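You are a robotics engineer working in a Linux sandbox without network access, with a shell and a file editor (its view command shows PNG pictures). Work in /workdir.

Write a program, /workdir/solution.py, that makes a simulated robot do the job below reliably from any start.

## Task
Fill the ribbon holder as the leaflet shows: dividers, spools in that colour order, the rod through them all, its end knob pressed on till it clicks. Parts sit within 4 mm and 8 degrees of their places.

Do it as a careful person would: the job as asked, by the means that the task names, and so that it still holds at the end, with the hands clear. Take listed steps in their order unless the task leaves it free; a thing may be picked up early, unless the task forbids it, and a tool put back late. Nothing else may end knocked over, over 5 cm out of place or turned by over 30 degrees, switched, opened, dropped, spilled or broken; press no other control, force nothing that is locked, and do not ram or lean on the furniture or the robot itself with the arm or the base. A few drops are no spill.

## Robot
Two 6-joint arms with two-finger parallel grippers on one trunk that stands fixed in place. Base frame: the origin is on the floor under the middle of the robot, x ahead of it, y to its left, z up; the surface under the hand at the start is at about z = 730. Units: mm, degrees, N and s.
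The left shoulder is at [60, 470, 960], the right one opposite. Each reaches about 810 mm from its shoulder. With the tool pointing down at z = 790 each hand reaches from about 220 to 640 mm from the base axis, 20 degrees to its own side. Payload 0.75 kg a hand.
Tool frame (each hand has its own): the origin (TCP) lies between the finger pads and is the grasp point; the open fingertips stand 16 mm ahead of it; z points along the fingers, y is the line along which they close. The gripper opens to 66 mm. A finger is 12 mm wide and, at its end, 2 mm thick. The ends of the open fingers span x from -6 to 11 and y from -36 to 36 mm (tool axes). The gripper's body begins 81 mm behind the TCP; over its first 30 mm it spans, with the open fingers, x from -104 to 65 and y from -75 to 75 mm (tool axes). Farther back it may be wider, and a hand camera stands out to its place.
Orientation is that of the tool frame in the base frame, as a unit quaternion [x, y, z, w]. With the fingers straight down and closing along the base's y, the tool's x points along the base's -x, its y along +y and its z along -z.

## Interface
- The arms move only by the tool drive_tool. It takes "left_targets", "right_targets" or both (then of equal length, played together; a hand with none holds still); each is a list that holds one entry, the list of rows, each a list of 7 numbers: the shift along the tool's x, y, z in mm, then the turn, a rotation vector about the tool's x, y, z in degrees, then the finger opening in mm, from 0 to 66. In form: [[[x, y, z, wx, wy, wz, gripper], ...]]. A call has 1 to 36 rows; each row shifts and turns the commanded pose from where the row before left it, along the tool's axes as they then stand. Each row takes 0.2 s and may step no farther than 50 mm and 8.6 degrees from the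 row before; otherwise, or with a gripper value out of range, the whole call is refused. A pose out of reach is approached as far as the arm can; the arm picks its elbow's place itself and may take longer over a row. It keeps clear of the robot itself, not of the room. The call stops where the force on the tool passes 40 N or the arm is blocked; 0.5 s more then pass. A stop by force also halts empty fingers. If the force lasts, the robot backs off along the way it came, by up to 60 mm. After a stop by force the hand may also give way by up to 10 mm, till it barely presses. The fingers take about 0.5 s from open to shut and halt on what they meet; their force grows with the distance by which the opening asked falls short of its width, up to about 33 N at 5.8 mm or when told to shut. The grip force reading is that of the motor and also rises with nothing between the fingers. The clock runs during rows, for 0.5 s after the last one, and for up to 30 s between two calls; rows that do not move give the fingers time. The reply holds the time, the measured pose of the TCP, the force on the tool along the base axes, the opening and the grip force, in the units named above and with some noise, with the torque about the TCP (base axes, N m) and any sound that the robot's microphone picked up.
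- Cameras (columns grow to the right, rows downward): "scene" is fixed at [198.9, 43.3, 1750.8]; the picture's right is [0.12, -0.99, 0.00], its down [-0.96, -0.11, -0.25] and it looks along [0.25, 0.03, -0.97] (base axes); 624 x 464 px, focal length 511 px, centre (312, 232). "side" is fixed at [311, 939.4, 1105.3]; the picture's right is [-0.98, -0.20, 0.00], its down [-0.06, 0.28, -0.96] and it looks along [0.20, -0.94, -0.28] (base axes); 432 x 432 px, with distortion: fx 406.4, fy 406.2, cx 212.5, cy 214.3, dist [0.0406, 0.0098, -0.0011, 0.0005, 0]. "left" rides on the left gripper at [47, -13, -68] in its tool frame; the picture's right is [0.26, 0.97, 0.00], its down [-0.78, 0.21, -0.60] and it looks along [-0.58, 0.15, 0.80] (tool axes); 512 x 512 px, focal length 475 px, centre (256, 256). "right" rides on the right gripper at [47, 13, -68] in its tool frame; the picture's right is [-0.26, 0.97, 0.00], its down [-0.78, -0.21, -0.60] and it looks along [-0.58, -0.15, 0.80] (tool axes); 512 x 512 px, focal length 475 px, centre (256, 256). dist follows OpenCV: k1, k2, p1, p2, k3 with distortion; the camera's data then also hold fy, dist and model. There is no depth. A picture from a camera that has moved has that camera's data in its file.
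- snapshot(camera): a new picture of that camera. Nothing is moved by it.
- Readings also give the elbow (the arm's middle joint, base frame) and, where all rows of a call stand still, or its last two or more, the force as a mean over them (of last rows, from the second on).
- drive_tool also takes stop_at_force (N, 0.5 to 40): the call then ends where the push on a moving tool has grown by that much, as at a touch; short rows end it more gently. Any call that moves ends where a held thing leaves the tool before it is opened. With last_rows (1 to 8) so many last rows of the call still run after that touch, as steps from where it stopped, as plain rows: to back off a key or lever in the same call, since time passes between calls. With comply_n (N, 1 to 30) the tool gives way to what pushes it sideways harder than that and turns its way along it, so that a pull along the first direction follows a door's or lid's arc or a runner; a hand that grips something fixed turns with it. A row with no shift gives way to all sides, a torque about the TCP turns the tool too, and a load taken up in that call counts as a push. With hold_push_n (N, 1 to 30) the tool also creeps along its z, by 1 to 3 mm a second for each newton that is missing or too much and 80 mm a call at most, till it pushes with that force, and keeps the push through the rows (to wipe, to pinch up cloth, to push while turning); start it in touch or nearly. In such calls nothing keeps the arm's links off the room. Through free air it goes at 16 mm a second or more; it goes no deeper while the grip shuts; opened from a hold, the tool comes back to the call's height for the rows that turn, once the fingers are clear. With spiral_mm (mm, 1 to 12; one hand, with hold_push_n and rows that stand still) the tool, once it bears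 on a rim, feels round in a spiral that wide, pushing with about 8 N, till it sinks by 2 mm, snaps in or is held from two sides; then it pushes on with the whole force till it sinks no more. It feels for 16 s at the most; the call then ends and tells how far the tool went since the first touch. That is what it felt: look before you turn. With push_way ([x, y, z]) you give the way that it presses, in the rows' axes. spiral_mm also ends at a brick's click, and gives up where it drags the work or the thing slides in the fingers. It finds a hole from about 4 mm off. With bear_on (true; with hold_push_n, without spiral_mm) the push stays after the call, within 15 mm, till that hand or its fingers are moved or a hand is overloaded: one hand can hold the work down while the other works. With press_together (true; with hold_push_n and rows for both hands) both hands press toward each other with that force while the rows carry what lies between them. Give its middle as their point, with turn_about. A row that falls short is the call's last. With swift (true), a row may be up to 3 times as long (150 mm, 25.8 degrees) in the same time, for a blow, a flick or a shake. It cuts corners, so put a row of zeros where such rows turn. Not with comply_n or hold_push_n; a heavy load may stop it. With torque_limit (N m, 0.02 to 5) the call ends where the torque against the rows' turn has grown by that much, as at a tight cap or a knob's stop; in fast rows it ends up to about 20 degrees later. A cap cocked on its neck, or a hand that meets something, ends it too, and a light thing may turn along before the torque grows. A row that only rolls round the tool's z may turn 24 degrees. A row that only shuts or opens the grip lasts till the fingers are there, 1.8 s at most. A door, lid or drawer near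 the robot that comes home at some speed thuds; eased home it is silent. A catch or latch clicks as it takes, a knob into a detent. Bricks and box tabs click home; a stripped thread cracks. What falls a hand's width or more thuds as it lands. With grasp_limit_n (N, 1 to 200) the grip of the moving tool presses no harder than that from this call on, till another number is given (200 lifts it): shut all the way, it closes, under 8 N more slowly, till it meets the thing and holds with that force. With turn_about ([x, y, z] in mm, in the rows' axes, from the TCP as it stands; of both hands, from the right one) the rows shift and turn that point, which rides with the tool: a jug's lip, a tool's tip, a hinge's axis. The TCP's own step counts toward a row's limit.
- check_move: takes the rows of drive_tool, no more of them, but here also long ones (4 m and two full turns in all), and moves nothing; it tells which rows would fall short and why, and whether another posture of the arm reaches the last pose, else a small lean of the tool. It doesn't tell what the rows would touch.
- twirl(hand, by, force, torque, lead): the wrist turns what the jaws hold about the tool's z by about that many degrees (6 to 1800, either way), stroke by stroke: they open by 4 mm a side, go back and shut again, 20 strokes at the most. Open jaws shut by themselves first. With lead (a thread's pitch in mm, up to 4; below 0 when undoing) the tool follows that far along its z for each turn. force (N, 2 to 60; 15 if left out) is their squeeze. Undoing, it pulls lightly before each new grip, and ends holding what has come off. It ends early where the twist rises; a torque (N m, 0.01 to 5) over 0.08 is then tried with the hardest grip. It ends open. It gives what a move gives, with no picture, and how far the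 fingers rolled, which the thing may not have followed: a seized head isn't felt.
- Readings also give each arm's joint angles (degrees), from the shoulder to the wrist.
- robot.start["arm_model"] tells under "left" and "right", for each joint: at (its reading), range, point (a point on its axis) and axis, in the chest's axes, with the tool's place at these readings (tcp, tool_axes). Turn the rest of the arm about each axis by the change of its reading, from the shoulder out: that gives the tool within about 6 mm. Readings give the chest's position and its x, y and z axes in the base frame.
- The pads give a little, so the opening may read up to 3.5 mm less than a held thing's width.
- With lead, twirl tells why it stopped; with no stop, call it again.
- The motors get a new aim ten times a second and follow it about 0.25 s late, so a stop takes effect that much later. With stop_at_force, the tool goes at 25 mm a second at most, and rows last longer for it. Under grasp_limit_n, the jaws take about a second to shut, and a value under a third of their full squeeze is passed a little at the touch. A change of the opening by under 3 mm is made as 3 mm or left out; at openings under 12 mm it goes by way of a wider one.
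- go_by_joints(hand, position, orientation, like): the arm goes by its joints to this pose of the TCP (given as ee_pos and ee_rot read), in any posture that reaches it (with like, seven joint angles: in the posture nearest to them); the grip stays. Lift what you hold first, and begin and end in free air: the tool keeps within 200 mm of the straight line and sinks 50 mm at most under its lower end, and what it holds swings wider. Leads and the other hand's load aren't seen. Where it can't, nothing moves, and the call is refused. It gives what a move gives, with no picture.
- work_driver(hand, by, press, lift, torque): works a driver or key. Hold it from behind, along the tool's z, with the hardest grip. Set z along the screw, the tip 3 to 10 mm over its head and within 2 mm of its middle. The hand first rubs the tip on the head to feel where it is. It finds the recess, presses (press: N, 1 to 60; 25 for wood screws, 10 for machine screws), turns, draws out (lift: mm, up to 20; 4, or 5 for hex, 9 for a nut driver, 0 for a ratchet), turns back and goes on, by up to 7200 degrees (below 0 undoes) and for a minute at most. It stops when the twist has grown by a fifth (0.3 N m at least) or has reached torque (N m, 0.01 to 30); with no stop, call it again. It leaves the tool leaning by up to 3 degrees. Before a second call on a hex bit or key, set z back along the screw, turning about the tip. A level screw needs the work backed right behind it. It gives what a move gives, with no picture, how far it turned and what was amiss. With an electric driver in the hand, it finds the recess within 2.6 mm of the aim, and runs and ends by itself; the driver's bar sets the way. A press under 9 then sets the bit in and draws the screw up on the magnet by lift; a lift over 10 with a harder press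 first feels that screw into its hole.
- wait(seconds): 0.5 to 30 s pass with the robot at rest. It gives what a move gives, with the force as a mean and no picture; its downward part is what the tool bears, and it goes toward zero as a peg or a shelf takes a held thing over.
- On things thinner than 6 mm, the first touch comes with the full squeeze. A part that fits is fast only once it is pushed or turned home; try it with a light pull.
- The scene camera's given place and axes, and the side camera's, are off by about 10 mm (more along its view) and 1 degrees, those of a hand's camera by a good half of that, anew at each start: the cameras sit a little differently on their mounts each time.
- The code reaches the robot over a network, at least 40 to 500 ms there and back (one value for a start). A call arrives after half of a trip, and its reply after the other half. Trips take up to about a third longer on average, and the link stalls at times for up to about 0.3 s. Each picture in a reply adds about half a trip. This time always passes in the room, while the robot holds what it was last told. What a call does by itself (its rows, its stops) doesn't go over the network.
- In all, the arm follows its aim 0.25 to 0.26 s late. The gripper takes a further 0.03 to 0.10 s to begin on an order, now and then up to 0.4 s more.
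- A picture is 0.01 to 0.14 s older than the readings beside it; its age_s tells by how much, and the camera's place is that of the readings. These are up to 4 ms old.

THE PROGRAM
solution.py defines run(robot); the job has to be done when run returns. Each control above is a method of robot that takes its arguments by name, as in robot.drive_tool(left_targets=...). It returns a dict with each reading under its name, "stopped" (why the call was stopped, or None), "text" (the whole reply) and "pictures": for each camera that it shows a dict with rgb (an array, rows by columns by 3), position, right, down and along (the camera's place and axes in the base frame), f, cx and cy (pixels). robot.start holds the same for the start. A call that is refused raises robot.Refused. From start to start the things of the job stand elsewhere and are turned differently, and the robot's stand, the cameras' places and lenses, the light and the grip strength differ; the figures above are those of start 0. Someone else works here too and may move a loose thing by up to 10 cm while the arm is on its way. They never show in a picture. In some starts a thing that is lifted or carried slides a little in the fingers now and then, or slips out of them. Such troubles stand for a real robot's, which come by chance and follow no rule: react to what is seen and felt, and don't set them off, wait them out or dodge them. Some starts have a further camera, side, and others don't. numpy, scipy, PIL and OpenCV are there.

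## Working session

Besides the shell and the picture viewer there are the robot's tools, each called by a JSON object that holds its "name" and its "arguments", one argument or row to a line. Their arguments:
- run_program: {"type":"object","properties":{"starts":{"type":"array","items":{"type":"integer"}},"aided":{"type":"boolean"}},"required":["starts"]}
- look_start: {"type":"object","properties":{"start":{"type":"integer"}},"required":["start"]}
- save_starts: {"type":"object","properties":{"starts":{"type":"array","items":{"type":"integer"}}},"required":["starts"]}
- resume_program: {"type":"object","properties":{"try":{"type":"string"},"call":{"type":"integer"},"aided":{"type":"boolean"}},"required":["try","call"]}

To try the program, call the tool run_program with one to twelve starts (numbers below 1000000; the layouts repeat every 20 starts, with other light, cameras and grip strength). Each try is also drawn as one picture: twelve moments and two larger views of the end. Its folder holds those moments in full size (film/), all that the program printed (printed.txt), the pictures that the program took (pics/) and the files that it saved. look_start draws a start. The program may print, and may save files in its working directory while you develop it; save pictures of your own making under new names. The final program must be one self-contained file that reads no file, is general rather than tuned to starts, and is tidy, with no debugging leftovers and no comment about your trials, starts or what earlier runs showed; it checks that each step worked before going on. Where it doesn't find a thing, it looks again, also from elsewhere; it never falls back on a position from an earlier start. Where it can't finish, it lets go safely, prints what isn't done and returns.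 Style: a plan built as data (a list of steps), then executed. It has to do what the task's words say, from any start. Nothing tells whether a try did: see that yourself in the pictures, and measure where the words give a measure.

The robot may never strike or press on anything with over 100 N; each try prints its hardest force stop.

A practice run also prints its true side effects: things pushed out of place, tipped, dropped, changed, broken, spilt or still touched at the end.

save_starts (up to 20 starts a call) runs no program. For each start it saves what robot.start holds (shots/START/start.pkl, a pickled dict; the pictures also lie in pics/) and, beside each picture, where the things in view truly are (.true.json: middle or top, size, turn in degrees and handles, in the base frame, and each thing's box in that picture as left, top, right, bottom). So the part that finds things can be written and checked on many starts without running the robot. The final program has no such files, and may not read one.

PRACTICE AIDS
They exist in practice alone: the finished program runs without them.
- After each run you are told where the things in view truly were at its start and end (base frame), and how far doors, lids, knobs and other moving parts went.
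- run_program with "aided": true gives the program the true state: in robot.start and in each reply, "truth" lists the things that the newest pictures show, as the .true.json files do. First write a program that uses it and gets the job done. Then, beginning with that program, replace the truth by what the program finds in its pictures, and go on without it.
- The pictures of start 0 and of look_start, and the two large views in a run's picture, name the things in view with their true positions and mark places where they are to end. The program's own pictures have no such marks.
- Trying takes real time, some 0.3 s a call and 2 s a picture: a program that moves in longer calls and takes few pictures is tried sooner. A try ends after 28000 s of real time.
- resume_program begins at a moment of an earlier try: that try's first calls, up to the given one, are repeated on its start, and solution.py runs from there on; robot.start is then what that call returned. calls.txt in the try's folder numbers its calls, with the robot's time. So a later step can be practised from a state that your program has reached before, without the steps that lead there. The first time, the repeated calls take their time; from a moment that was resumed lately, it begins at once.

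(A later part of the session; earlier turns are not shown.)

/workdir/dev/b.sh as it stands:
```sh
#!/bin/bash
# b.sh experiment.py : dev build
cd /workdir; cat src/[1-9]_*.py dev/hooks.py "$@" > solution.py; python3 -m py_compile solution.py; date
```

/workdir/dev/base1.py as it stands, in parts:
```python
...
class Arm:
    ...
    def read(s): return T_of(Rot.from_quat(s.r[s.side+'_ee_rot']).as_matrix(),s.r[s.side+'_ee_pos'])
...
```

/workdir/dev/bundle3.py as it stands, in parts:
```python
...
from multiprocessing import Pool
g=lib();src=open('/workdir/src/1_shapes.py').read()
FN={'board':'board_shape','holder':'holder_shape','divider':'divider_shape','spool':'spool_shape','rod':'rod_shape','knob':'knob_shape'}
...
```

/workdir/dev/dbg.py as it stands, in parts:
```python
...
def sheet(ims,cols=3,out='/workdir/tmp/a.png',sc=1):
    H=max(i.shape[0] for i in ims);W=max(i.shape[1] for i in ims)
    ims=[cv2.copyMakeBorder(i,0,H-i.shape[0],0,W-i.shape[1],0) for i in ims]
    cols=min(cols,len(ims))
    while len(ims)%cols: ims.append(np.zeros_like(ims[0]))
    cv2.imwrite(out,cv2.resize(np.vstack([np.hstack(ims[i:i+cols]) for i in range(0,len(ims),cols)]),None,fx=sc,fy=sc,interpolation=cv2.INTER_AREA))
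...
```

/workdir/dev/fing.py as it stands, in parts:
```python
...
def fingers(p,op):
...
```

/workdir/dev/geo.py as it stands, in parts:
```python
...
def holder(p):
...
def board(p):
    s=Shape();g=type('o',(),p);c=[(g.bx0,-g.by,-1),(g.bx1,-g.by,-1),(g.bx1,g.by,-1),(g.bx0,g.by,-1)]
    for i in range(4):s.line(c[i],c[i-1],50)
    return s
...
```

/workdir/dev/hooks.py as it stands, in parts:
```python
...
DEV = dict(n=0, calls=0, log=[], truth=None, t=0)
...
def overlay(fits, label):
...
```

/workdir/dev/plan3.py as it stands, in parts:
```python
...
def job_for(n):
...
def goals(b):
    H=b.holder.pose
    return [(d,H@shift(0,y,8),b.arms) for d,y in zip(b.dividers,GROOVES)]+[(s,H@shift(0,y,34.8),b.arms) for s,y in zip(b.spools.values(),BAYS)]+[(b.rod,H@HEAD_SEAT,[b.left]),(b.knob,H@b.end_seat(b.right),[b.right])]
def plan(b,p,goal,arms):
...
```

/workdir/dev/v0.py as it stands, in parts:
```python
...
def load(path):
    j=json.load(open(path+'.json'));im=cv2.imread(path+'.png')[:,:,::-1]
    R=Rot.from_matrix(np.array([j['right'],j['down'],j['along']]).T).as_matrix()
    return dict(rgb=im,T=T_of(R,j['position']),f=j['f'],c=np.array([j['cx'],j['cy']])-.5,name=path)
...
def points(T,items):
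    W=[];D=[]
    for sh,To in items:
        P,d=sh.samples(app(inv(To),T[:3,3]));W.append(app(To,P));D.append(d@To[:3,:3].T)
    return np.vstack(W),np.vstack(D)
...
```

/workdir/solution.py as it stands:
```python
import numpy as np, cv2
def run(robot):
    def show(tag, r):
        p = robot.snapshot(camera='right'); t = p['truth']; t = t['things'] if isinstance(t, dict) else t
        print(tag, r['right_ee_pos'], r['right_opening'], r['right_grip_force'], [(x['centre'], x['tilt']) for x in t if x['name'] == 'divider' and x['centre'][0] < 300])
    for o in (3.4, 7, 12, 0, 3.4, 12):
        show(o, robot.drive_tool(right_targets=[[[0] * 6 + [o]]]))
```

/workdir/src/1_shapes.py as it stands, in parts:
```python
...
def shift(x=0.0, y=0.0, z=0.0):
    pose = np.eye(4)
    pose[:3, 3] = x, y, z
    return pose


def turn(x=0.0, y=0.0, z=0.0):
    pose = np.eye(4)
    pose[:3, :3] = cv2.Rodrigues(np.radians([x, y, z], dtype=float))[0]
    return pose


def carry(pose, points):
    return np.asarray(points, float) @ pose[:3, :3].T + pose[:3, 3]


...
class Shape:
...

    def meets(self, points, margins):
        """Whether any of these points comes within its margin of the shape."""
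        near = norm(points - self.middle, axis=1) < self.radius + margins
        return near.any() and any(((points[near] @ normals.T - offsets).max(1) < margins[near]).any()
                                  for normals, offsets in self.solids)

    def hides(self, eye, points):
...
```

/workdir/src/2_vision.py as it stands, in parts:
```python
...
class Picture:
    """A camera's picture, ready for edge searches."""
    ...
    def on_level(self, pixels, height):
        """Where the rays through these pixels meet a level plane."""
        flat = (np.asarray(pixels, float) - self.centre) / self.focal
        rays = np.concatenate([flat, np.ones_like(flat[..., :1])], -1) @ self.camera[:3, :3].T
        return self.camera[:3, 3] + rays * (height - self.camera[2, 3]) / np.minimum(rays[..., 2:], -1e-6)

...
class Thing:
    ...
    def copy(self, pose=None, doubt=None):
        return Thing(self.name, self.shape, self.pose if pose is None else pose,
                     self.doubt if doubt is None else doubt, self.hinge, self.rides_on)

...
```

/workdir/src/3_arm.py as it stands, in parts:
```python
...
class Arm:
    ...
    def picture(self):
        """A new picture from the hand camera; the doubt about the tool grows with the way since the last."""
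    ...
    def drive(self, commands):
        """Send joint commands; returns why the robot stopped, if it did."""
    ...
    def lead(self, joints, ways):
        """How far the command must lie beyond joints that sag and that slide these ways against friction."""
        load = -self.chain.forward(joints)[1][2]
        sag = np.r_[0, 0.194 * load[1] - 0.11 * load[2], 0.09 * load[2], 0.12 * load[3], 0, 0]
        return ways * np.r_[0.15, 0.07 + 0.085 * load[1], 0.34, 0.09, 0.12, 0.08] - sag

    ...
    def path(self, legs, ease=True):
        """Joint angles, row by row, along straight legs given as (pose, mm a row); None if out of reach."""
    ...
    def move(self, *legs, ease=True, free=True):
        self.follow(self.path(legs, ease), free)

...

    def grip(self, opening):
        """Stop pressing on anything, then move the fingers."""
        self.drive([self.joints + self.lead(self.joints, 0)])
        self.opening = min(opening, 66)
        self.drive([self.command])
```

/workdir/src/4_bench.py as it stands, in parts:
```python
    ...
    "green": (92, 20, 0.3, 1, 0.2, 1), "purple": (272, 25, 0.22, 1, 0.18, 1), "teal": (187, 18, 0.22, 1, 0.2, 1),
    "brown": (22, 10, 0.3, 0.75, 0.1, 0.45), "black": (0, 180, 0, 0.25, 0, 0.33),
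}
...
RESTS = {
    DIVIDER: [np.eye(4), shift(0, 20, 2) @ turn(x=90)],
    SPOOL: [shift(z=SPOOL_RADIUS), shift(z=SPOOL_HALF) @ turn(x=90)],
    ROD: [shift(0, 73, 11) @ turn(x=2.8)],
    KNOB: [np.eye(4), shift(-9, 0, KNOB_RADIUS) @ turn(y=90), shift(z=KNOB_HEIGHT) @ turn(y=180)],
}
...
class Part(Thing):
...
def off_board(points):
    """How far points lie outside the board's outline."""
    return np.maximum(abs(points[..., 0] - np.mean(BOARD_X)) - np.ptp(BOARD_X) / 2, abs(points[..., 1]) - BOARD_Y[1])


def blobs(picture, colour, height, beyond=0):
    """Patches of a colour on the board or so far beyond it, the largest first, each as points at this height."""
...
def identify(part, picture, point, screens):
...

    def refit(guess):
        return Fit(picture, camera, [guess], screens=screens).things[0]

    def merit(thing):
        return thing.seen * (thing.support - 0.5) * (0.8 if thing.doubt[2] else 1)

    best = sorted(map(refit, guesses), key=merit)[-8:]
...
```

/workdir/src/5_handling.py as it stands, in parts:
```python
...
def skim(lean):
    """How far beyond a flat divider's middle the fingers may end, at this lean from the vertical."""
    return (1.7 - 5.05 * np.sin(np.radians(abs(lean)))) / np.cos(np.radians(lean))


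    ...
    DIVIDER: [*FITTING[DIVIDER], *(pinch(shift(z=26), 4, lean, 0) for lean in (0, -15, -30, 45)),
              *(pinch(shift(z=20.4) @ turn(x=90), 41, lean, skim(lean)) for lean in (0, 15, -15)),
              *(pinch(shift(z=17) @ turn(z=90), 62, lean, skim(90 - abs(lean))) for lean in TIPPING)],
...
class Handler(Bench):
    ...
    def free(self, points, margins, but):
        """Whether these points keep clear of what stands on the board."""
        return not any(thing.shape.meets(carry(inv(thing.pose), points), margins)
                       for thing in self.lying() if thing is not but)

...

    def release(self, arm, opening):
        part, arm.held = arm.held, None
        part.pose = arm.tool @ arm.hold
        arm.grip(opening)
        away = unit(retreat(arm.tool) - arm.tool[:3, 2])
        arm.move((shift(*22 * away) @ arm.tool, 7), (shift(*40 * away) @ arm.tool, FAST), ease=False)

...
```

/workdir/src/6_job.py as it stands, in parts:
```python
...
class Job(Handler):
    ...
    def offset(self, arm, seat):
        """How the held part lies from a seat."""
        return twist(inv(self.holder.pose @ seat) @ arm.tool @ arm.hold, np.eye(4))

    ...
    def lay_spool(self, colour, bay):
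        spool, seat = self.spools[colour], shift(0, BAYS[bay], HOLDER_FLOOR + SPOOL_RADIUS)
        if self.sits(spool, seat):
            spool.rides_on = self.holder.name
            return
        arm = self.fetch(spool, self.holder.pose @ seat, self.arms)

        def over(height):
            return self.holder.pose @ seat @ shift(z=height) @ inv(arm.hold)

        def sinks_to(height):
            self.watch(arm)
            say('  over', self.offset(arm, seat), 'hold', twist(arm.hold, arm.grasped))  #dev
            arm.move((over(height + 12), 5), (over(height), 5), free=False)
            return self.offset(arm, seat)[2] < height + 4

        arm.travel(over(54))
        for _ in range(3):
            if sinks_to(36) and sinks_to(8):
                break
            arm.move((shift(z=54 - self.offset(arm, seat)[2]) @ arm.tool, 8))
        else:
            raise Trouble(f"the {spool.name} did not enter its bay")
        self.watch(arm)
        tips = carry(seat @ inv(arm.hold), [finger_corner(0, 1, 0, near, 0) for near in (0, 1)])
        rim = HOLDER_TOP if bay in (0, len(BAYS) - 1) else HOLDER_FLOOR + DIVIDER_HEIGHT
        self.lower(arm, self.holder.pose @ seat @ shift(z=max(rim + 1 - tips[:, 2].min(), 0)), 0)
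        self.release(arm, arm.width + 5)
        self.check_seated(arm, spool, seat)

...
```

View /workdir/tmp/a.png

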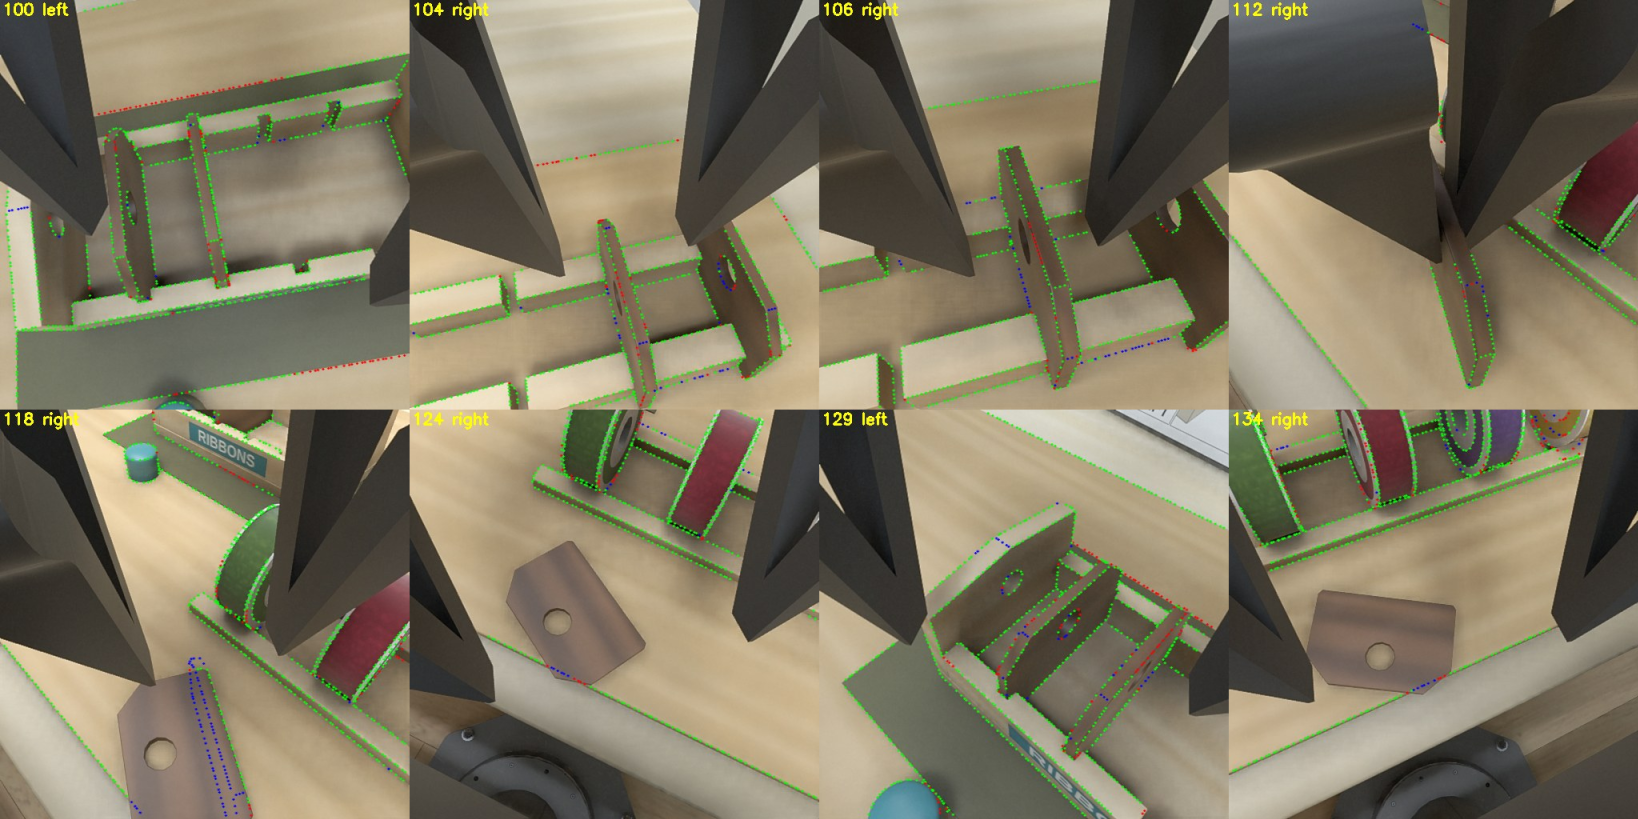

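```bash
cd /workdir && grep -E "LOCATE|TROUBLE|route knob" runs/030_start49/dev.txt runs/030_start43/dev.txt | cut -c1-240; ls runs/030_start48/pics | grep scene.png | tr '\n' ' '; python3 - <<'E'
import sys;sys.path.insert(0,'dev');from reach import *
d=pickle.load(open('runs/030_start48/cp_slot_divider1.pkl','rb'));cam=d['bench']['overhead']
ims=[]
for f in sorted(glob.glob('runs/030_start48/pics/*_scene.png'))[1:6]:
    j=json.load(open(f[:-3]+'json'));j['rgb']=cv2.imread(f)[:,:,::-1];p=Picture(j);p.camera=cam
    pixels = np.stack(np.meshgrid(*map(np.arange, p.size)), -1);spots=p.on_level(pixels,4);board=p.rgb[off_board(spots)<0]
    wood = np.median(board[board[:, 0] >= np.percentile(board[:, 0], 30)], axis=0)
    hsv=cv2.cvtColor(np.float32(p.rgb * WOOD / wood / 255), cv2.COLOR_RGB2HSV)
    m=norm(spots-(-191,-118,4),axis=-1)<18
    print(f[-14:],np.percentile(hsv[m],[10,50,90],axis=0).T.ravel(),[ (b.mean(0).round(),len(b)) for b in blobs(p,'brown',4,150)[:5]])
    ims.append(j['rgb'][:,:,::-1])
sheet(ims[1:3],2,sc=1.2)
E
```

```text
runs/030_start49/dev.txt:[c351 t672] route knob left width 22 open 50 ease 70 tool [-108.8   62.4   19.8    1.7   -9.9   20. ] grip [ -1.8   0.   19.8   0.  -10.    0. ] spot (array([-178., -175.,    0.,   -0.,   -0., -100.]), 70)
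runs/030_start49/dev.txt:[c355 t688] TROUBLE press the knob on till it clicks the knob is not where it was expected
runs/030_start49/dev.txt:[c360 t699] LOCATE knob [-74.7   2.9  15. ] [ -75.1    2.6   -0.    -0.    -0.  -150. ] 51 0.86 0.0
runs/030_start49/dev.txt:[c360 t699] route knob left width 22 open 50 ease 70 tool [-76.9   2.3  19.8   0.9 -10.   10. ] grip [ -1.8   0.   19.8   0.  -10.    0. ] spot (array([-178., -175.,    0.,    0.,    0.,    0.]), 70)
runs/030_start49/dev.txt:[c380 t736] route knob right width 22 open 50 ease 70 tool [-173.8 -179.    18.3   12.3   33.5  -38.9] grip [ 5.4  0.  18.3  0.  35.   0. ] spot None
runs/030_start43/dev.txt:[c163 t320] TROUBLE lay the orange spool in its bay the orange spool slipped out of the fingers
runs/030_start43/dev.txt:[c168 t329] LOCATE orange spool [-108.2 -313.1   15. ] [-110.9 -309.3   26.8    0.     0.   179.3] 140 1.00 0.0
runs/030_start43/dev.txt:[c305 t562] route knob right width 22 open 50 ease 48 tool [-87.  -46.6  18.3  30.4  25.5 -96.5] grip [ 5.4  0.  18.3  0.  35.   0. ] spot None
000_scene.png 008_scene.png 147_scene.png 153_scene.png 159_scene.png 165_scene.png 166_scene.png 204_scene.png /008_scene.png [35.   35.54 36.12  0.39  0.41  0.42  0.75  0.76  0.78] [(array([-250.,  -51.,    4.]), 431), (array([  44., -314.,    4.]), 125), (array([  47., -274.,    4.]), 125), (array([179., 484.,   4.]), 79), (array([  43., -231.,    4.]), 86)]
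/147_scene.png [20.58 22.56 29.58  0.27  0.32  0.36  0.42  0.48  0.52] [(array([-250.,  -50.,    4.]), 472), (array([  45., -314.,    4.]), 141), (array([178., 484.,   4.]), 85), (array([-250.,  284.,    4.]), 113), (array([10., 48.,  4.]), 101)]
/153_scene.png [20.4  22.41 28.85  0.27  0.31  0.35  0.42  0.48  0.52] [(array([-250.,   19.,    4.]), 433), (array([  45., -314.,    4.]), 135), (array([178., 484.,   4.]), 82), (array([ 9., 49.,  4.]), 98), (array([ 9., 18.,  4.]), 81)]
/159_scene.png [20.43 22.62 29.62  0.27  0.31  0.36  0.42  0.48  0.52] [(array([-250.,   20.,    4.]), 622), (array([  44., -314.,    4.]), 140), (array([178., 484.,   4.]), 81), (array([ 9., 48.,  4.]), 101), (array([ 9., 18.,  4.]), 77)]
/165_scene.png [21.03 22.63 29.27  0.27  0.31  0.36  0.42  0.48  0.52] [(array([-250.,  -52.,    4.]), 481), (array([  46., -314.,    4.]), 139), (array([-250.,  288.,    4.]), 125), (array([179., 484.,   4.]), 82), (array([11., 48.,  4.]), 107)]
```

View /workdir/tmp/a.png

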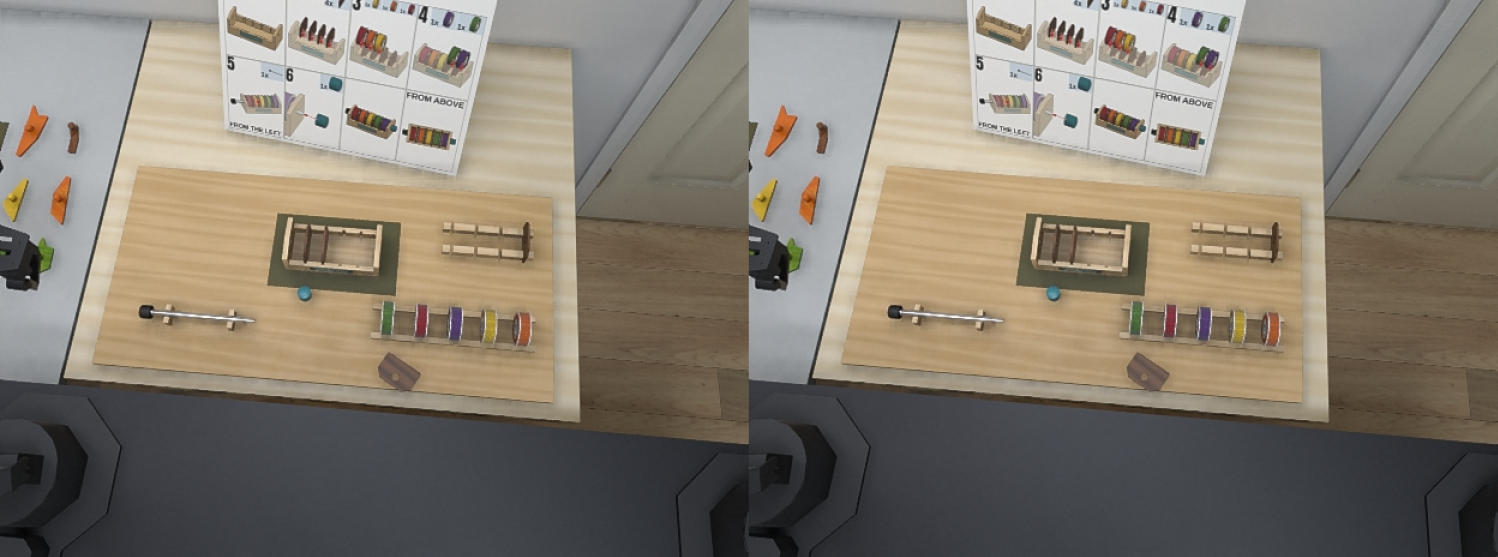

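```bash
cd /workdir && cp -r src src_030 && python3 - <<'E'
import re
def sub(f,a,b,n=1):
    s=open(f).read(); assert s.count(a)>=1,(f,a); open(f,'w').write(s.replace(a,b) if n==0 else s.replace(a,b,n))
sub('src/4_bench.py','"brown": (22, 10, 0.3, 0.75, 0.1, 0.45)','"brown": (20, 10, 0.2, 0.75, 0.1, 0.58)')
sub('src/4_bench.py','''    def refit(guess):
        return Fit(picture, camera, [guess], screens=screens).things[0]
''','''    def refit(guess):
        return Fit(picture, camera, [guess], np.r_[1.5 * camera[:3, 2], 0, 0, 0][:, None], screens=screens).things[0]
''')
sub('src/4_bench.py','''        return thing.seen * (thing.support - 0.5) * (0.8 if thing.doubt[2] else 1)
''','''        points = carry(thing.pose, thing.shape.points[::4])
        sunk = sum(screen.shape.depths(carry(inv(screen.pose), points)) > 1.5 for screen in screens) + (points[:, 2] < floor - 4)
        thing.support *= np.mean(sunk > 0) < 0.08
        return thing.seen * (thing.support - 0.5) * (0.8 if thing.doubt[2] else 1)
''')
sub('src/1_shapes.py','''    def meets(self, points, margins):
        """Whether any of these points comes within its margin of the shape."""
        near = norm(points - self.middle, axis=1) < self.radius + margins
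        return near.any() and any(((points[near] @ normals.T - offsets).max(1) < margins[near]).any()
                                  for normals, offsets in self.solids)
''','''    def depths(self, points):
        """How deep points lie inside the shape; below 0 for those outside."""
        return np.max([(offsets - points @ normals.T).min(1) for normals, offsets in self.solids], axis=0)

    def meets(self, points, margins):
        """Whether any of these points comes within its margin of the shape."""
        near = norm(points - self.middle, axis=1) < self.radius + margins
        return near.any() and (self.depths(points[near]) > -margins[near]).any()
''')
sub('src/3_arm.py','''    def grip(self, opening):
        """Stop pressing on anything, then move the fingers."""
        self.drive([self.joints + self.lead(self.joints, 0)])
        self.opening = min(opening, 66)
        self.drive([self.command])
''','''    def grip(self, *openings):
        """Stop pressing on anything, then move the fingers through these openings."""
        self.drive([self.joints + self.lead(self.joints, 0)])
        for opening in openings:
            self.opening = min(opening, 66)
            self.drive([self.command])
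''')
sub('src/5_handling.py','''    def release(self, arm, opening):
        part, arm.held = arm.held, None
        part.pose = arm.tool @ arm.hold
        arm.grip(opening)
''','''    def release(self, arm, opening):
        """Ease the grip before opening it, lest the pads flick the part, and draw the hand back."""
        part, arm.held = arm.held, None
        part.pose = arm.tool @ arm.hold
        arm.grip(arm.width - 0.6, opening)
''')
sub('src/5_handling.py','41, lean, skim(lean)) for lean in (0, 15, -15)),','41, lean, skim(lean)) for lean in (0, 15, -15, 30, -30)),')
sub('src/6_job.py','''        self.release(arm, arm.width + 5)
''','''        for _ in range(3):
            miss = self.offset(arm, seat)[1]
            say('  centre %.1f' % miss)  #dev
            if abs(miss) < 0.6:
                break
            arm.move((shift(*-miss * self.holder.pose[:3, 1]) @ arm.tool, 2), free=False)
        self.release(arm, arm.width + 5)
''')
E
cat > dev/flat.py <<'E'
import sys;sys.path.insert(0,'/workdir/dev');from plan3 import *
kind,rest,count=sys.argv[1],int(sys.argv[2]),int(sys.argv[3])
rng=np.random.default_rng(int(sys.argv[4]) if len(sys.argv)>4 else 0);fails=0
for t in range(count):
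    n=rng.choice(list(LAY));b,h=job_for(n)
    G=goals(b);k=dict(d=rng.integers(4),s=4+rng.integers(5),r=9,k=10)[kind]
    for p,goal,arms in G[:k]: p.pose=goal
    p,goal,arms=G[k]
    while True:
        pose=shift(rng.uniform(-200,110),rng.uniform(-330,330 if kind=='r' else 150))@turn(z=rng.uniform(-180,180))@RESTS[p.shape][rest]
        pts=carry(pose,p.shape.points)
        if off_board(pts).max()<5 and b.free(pts,np.full(len(pts),1.),p): break
    p.pose=pose;mid=carry(pose,p.shape.middle);r=plan(b,p,goal,arms);fails+='FAIL' in r
    if 'FAIL' in r or '-v' in sys.argv: print(n,h[:2],p.name,mid.round()[:2],pose[:2,0].round(1),r)
print('fails',fails,'of',count)
E
(timeout 560 python3 dev/flat.py d 1 30 > tmp/fd.txt 2>&1 &  timeout 560 python3 dev/flat.py s 1 30 > tmp/fs.txt 2>&1; wait); cat tmp/fd.txt tmp/fs.txt
```

```text
3 [440.0, 22.0] divider 1 [-182. -168.] [-0.6 -0.8] FAIL 2.5s
12 [490.0, 172.0] divider 4 [ -20. -187.] [0.5 0.9] FAIL 1.0s
12 [490.0, 172.0] divider 1 [  88. -118.] [-1.   0.3] FAIL 1.1s
12 [490.0, 172.0] divider 1 [  95. -109.] [-0.  1.] FAIL 1.2s
4 [540.0, 122.0] divider 2 [  44. -131.] [0.1 1. ] FAIL 0.8s
1 [440.0, 172.0] divider 4 [ -6. 130.] [ 0.7 -0.7] FAIL 2.5s
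1 [440.0, 172.0] divider 1 [-74. 107.] [-1.  -0.3] FAIL 6.6s
0 [490.0, 122.0] divider 3 [103. -47.] [ 0.4 -0.9] FAIL 0.9s
6 [490.0, 72.0] divider 2 [  71. -103.] [-0.9  0.5] FAIL 0.8s
1 [440.0, 172.0] divider 4 [ 69. -26.] [ 1. -0.] FAIL 2.3s
fails 10 of 30
6 [490.0, 72.0] green spool [104. -56.] [-1. -0.] FAIL 11.4s
fails 1 of 30
```

```bash
cd /workdir && cat >> dev/hooks.py <<'E'

_identify = identify
def identify(part, picture, point, screens):
    camera = picture.camera
    pickle.dump(dict(shot=DEV['shot'], covered=np.packbits(picture.covered), camera=camera, point=point, name=part.name, last=part.last_pose,
                     screens=[(t.name, t.pose) for t in screens], truth=DEV['truth']), open('id%03d.pkl' % DEV['calls'], 'wb'))
    found = _identify(part, picture, point, screens)
    overlay([Fit(picture, camera, [found.copy(doubt=np.zeros(6))], screens=screens)], 'ID %d %.2f' % (DEV['calls'], found.support))
    return found
E
dev/b.sh dev/full.py
```

```text
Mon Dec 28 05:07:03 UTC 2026
```

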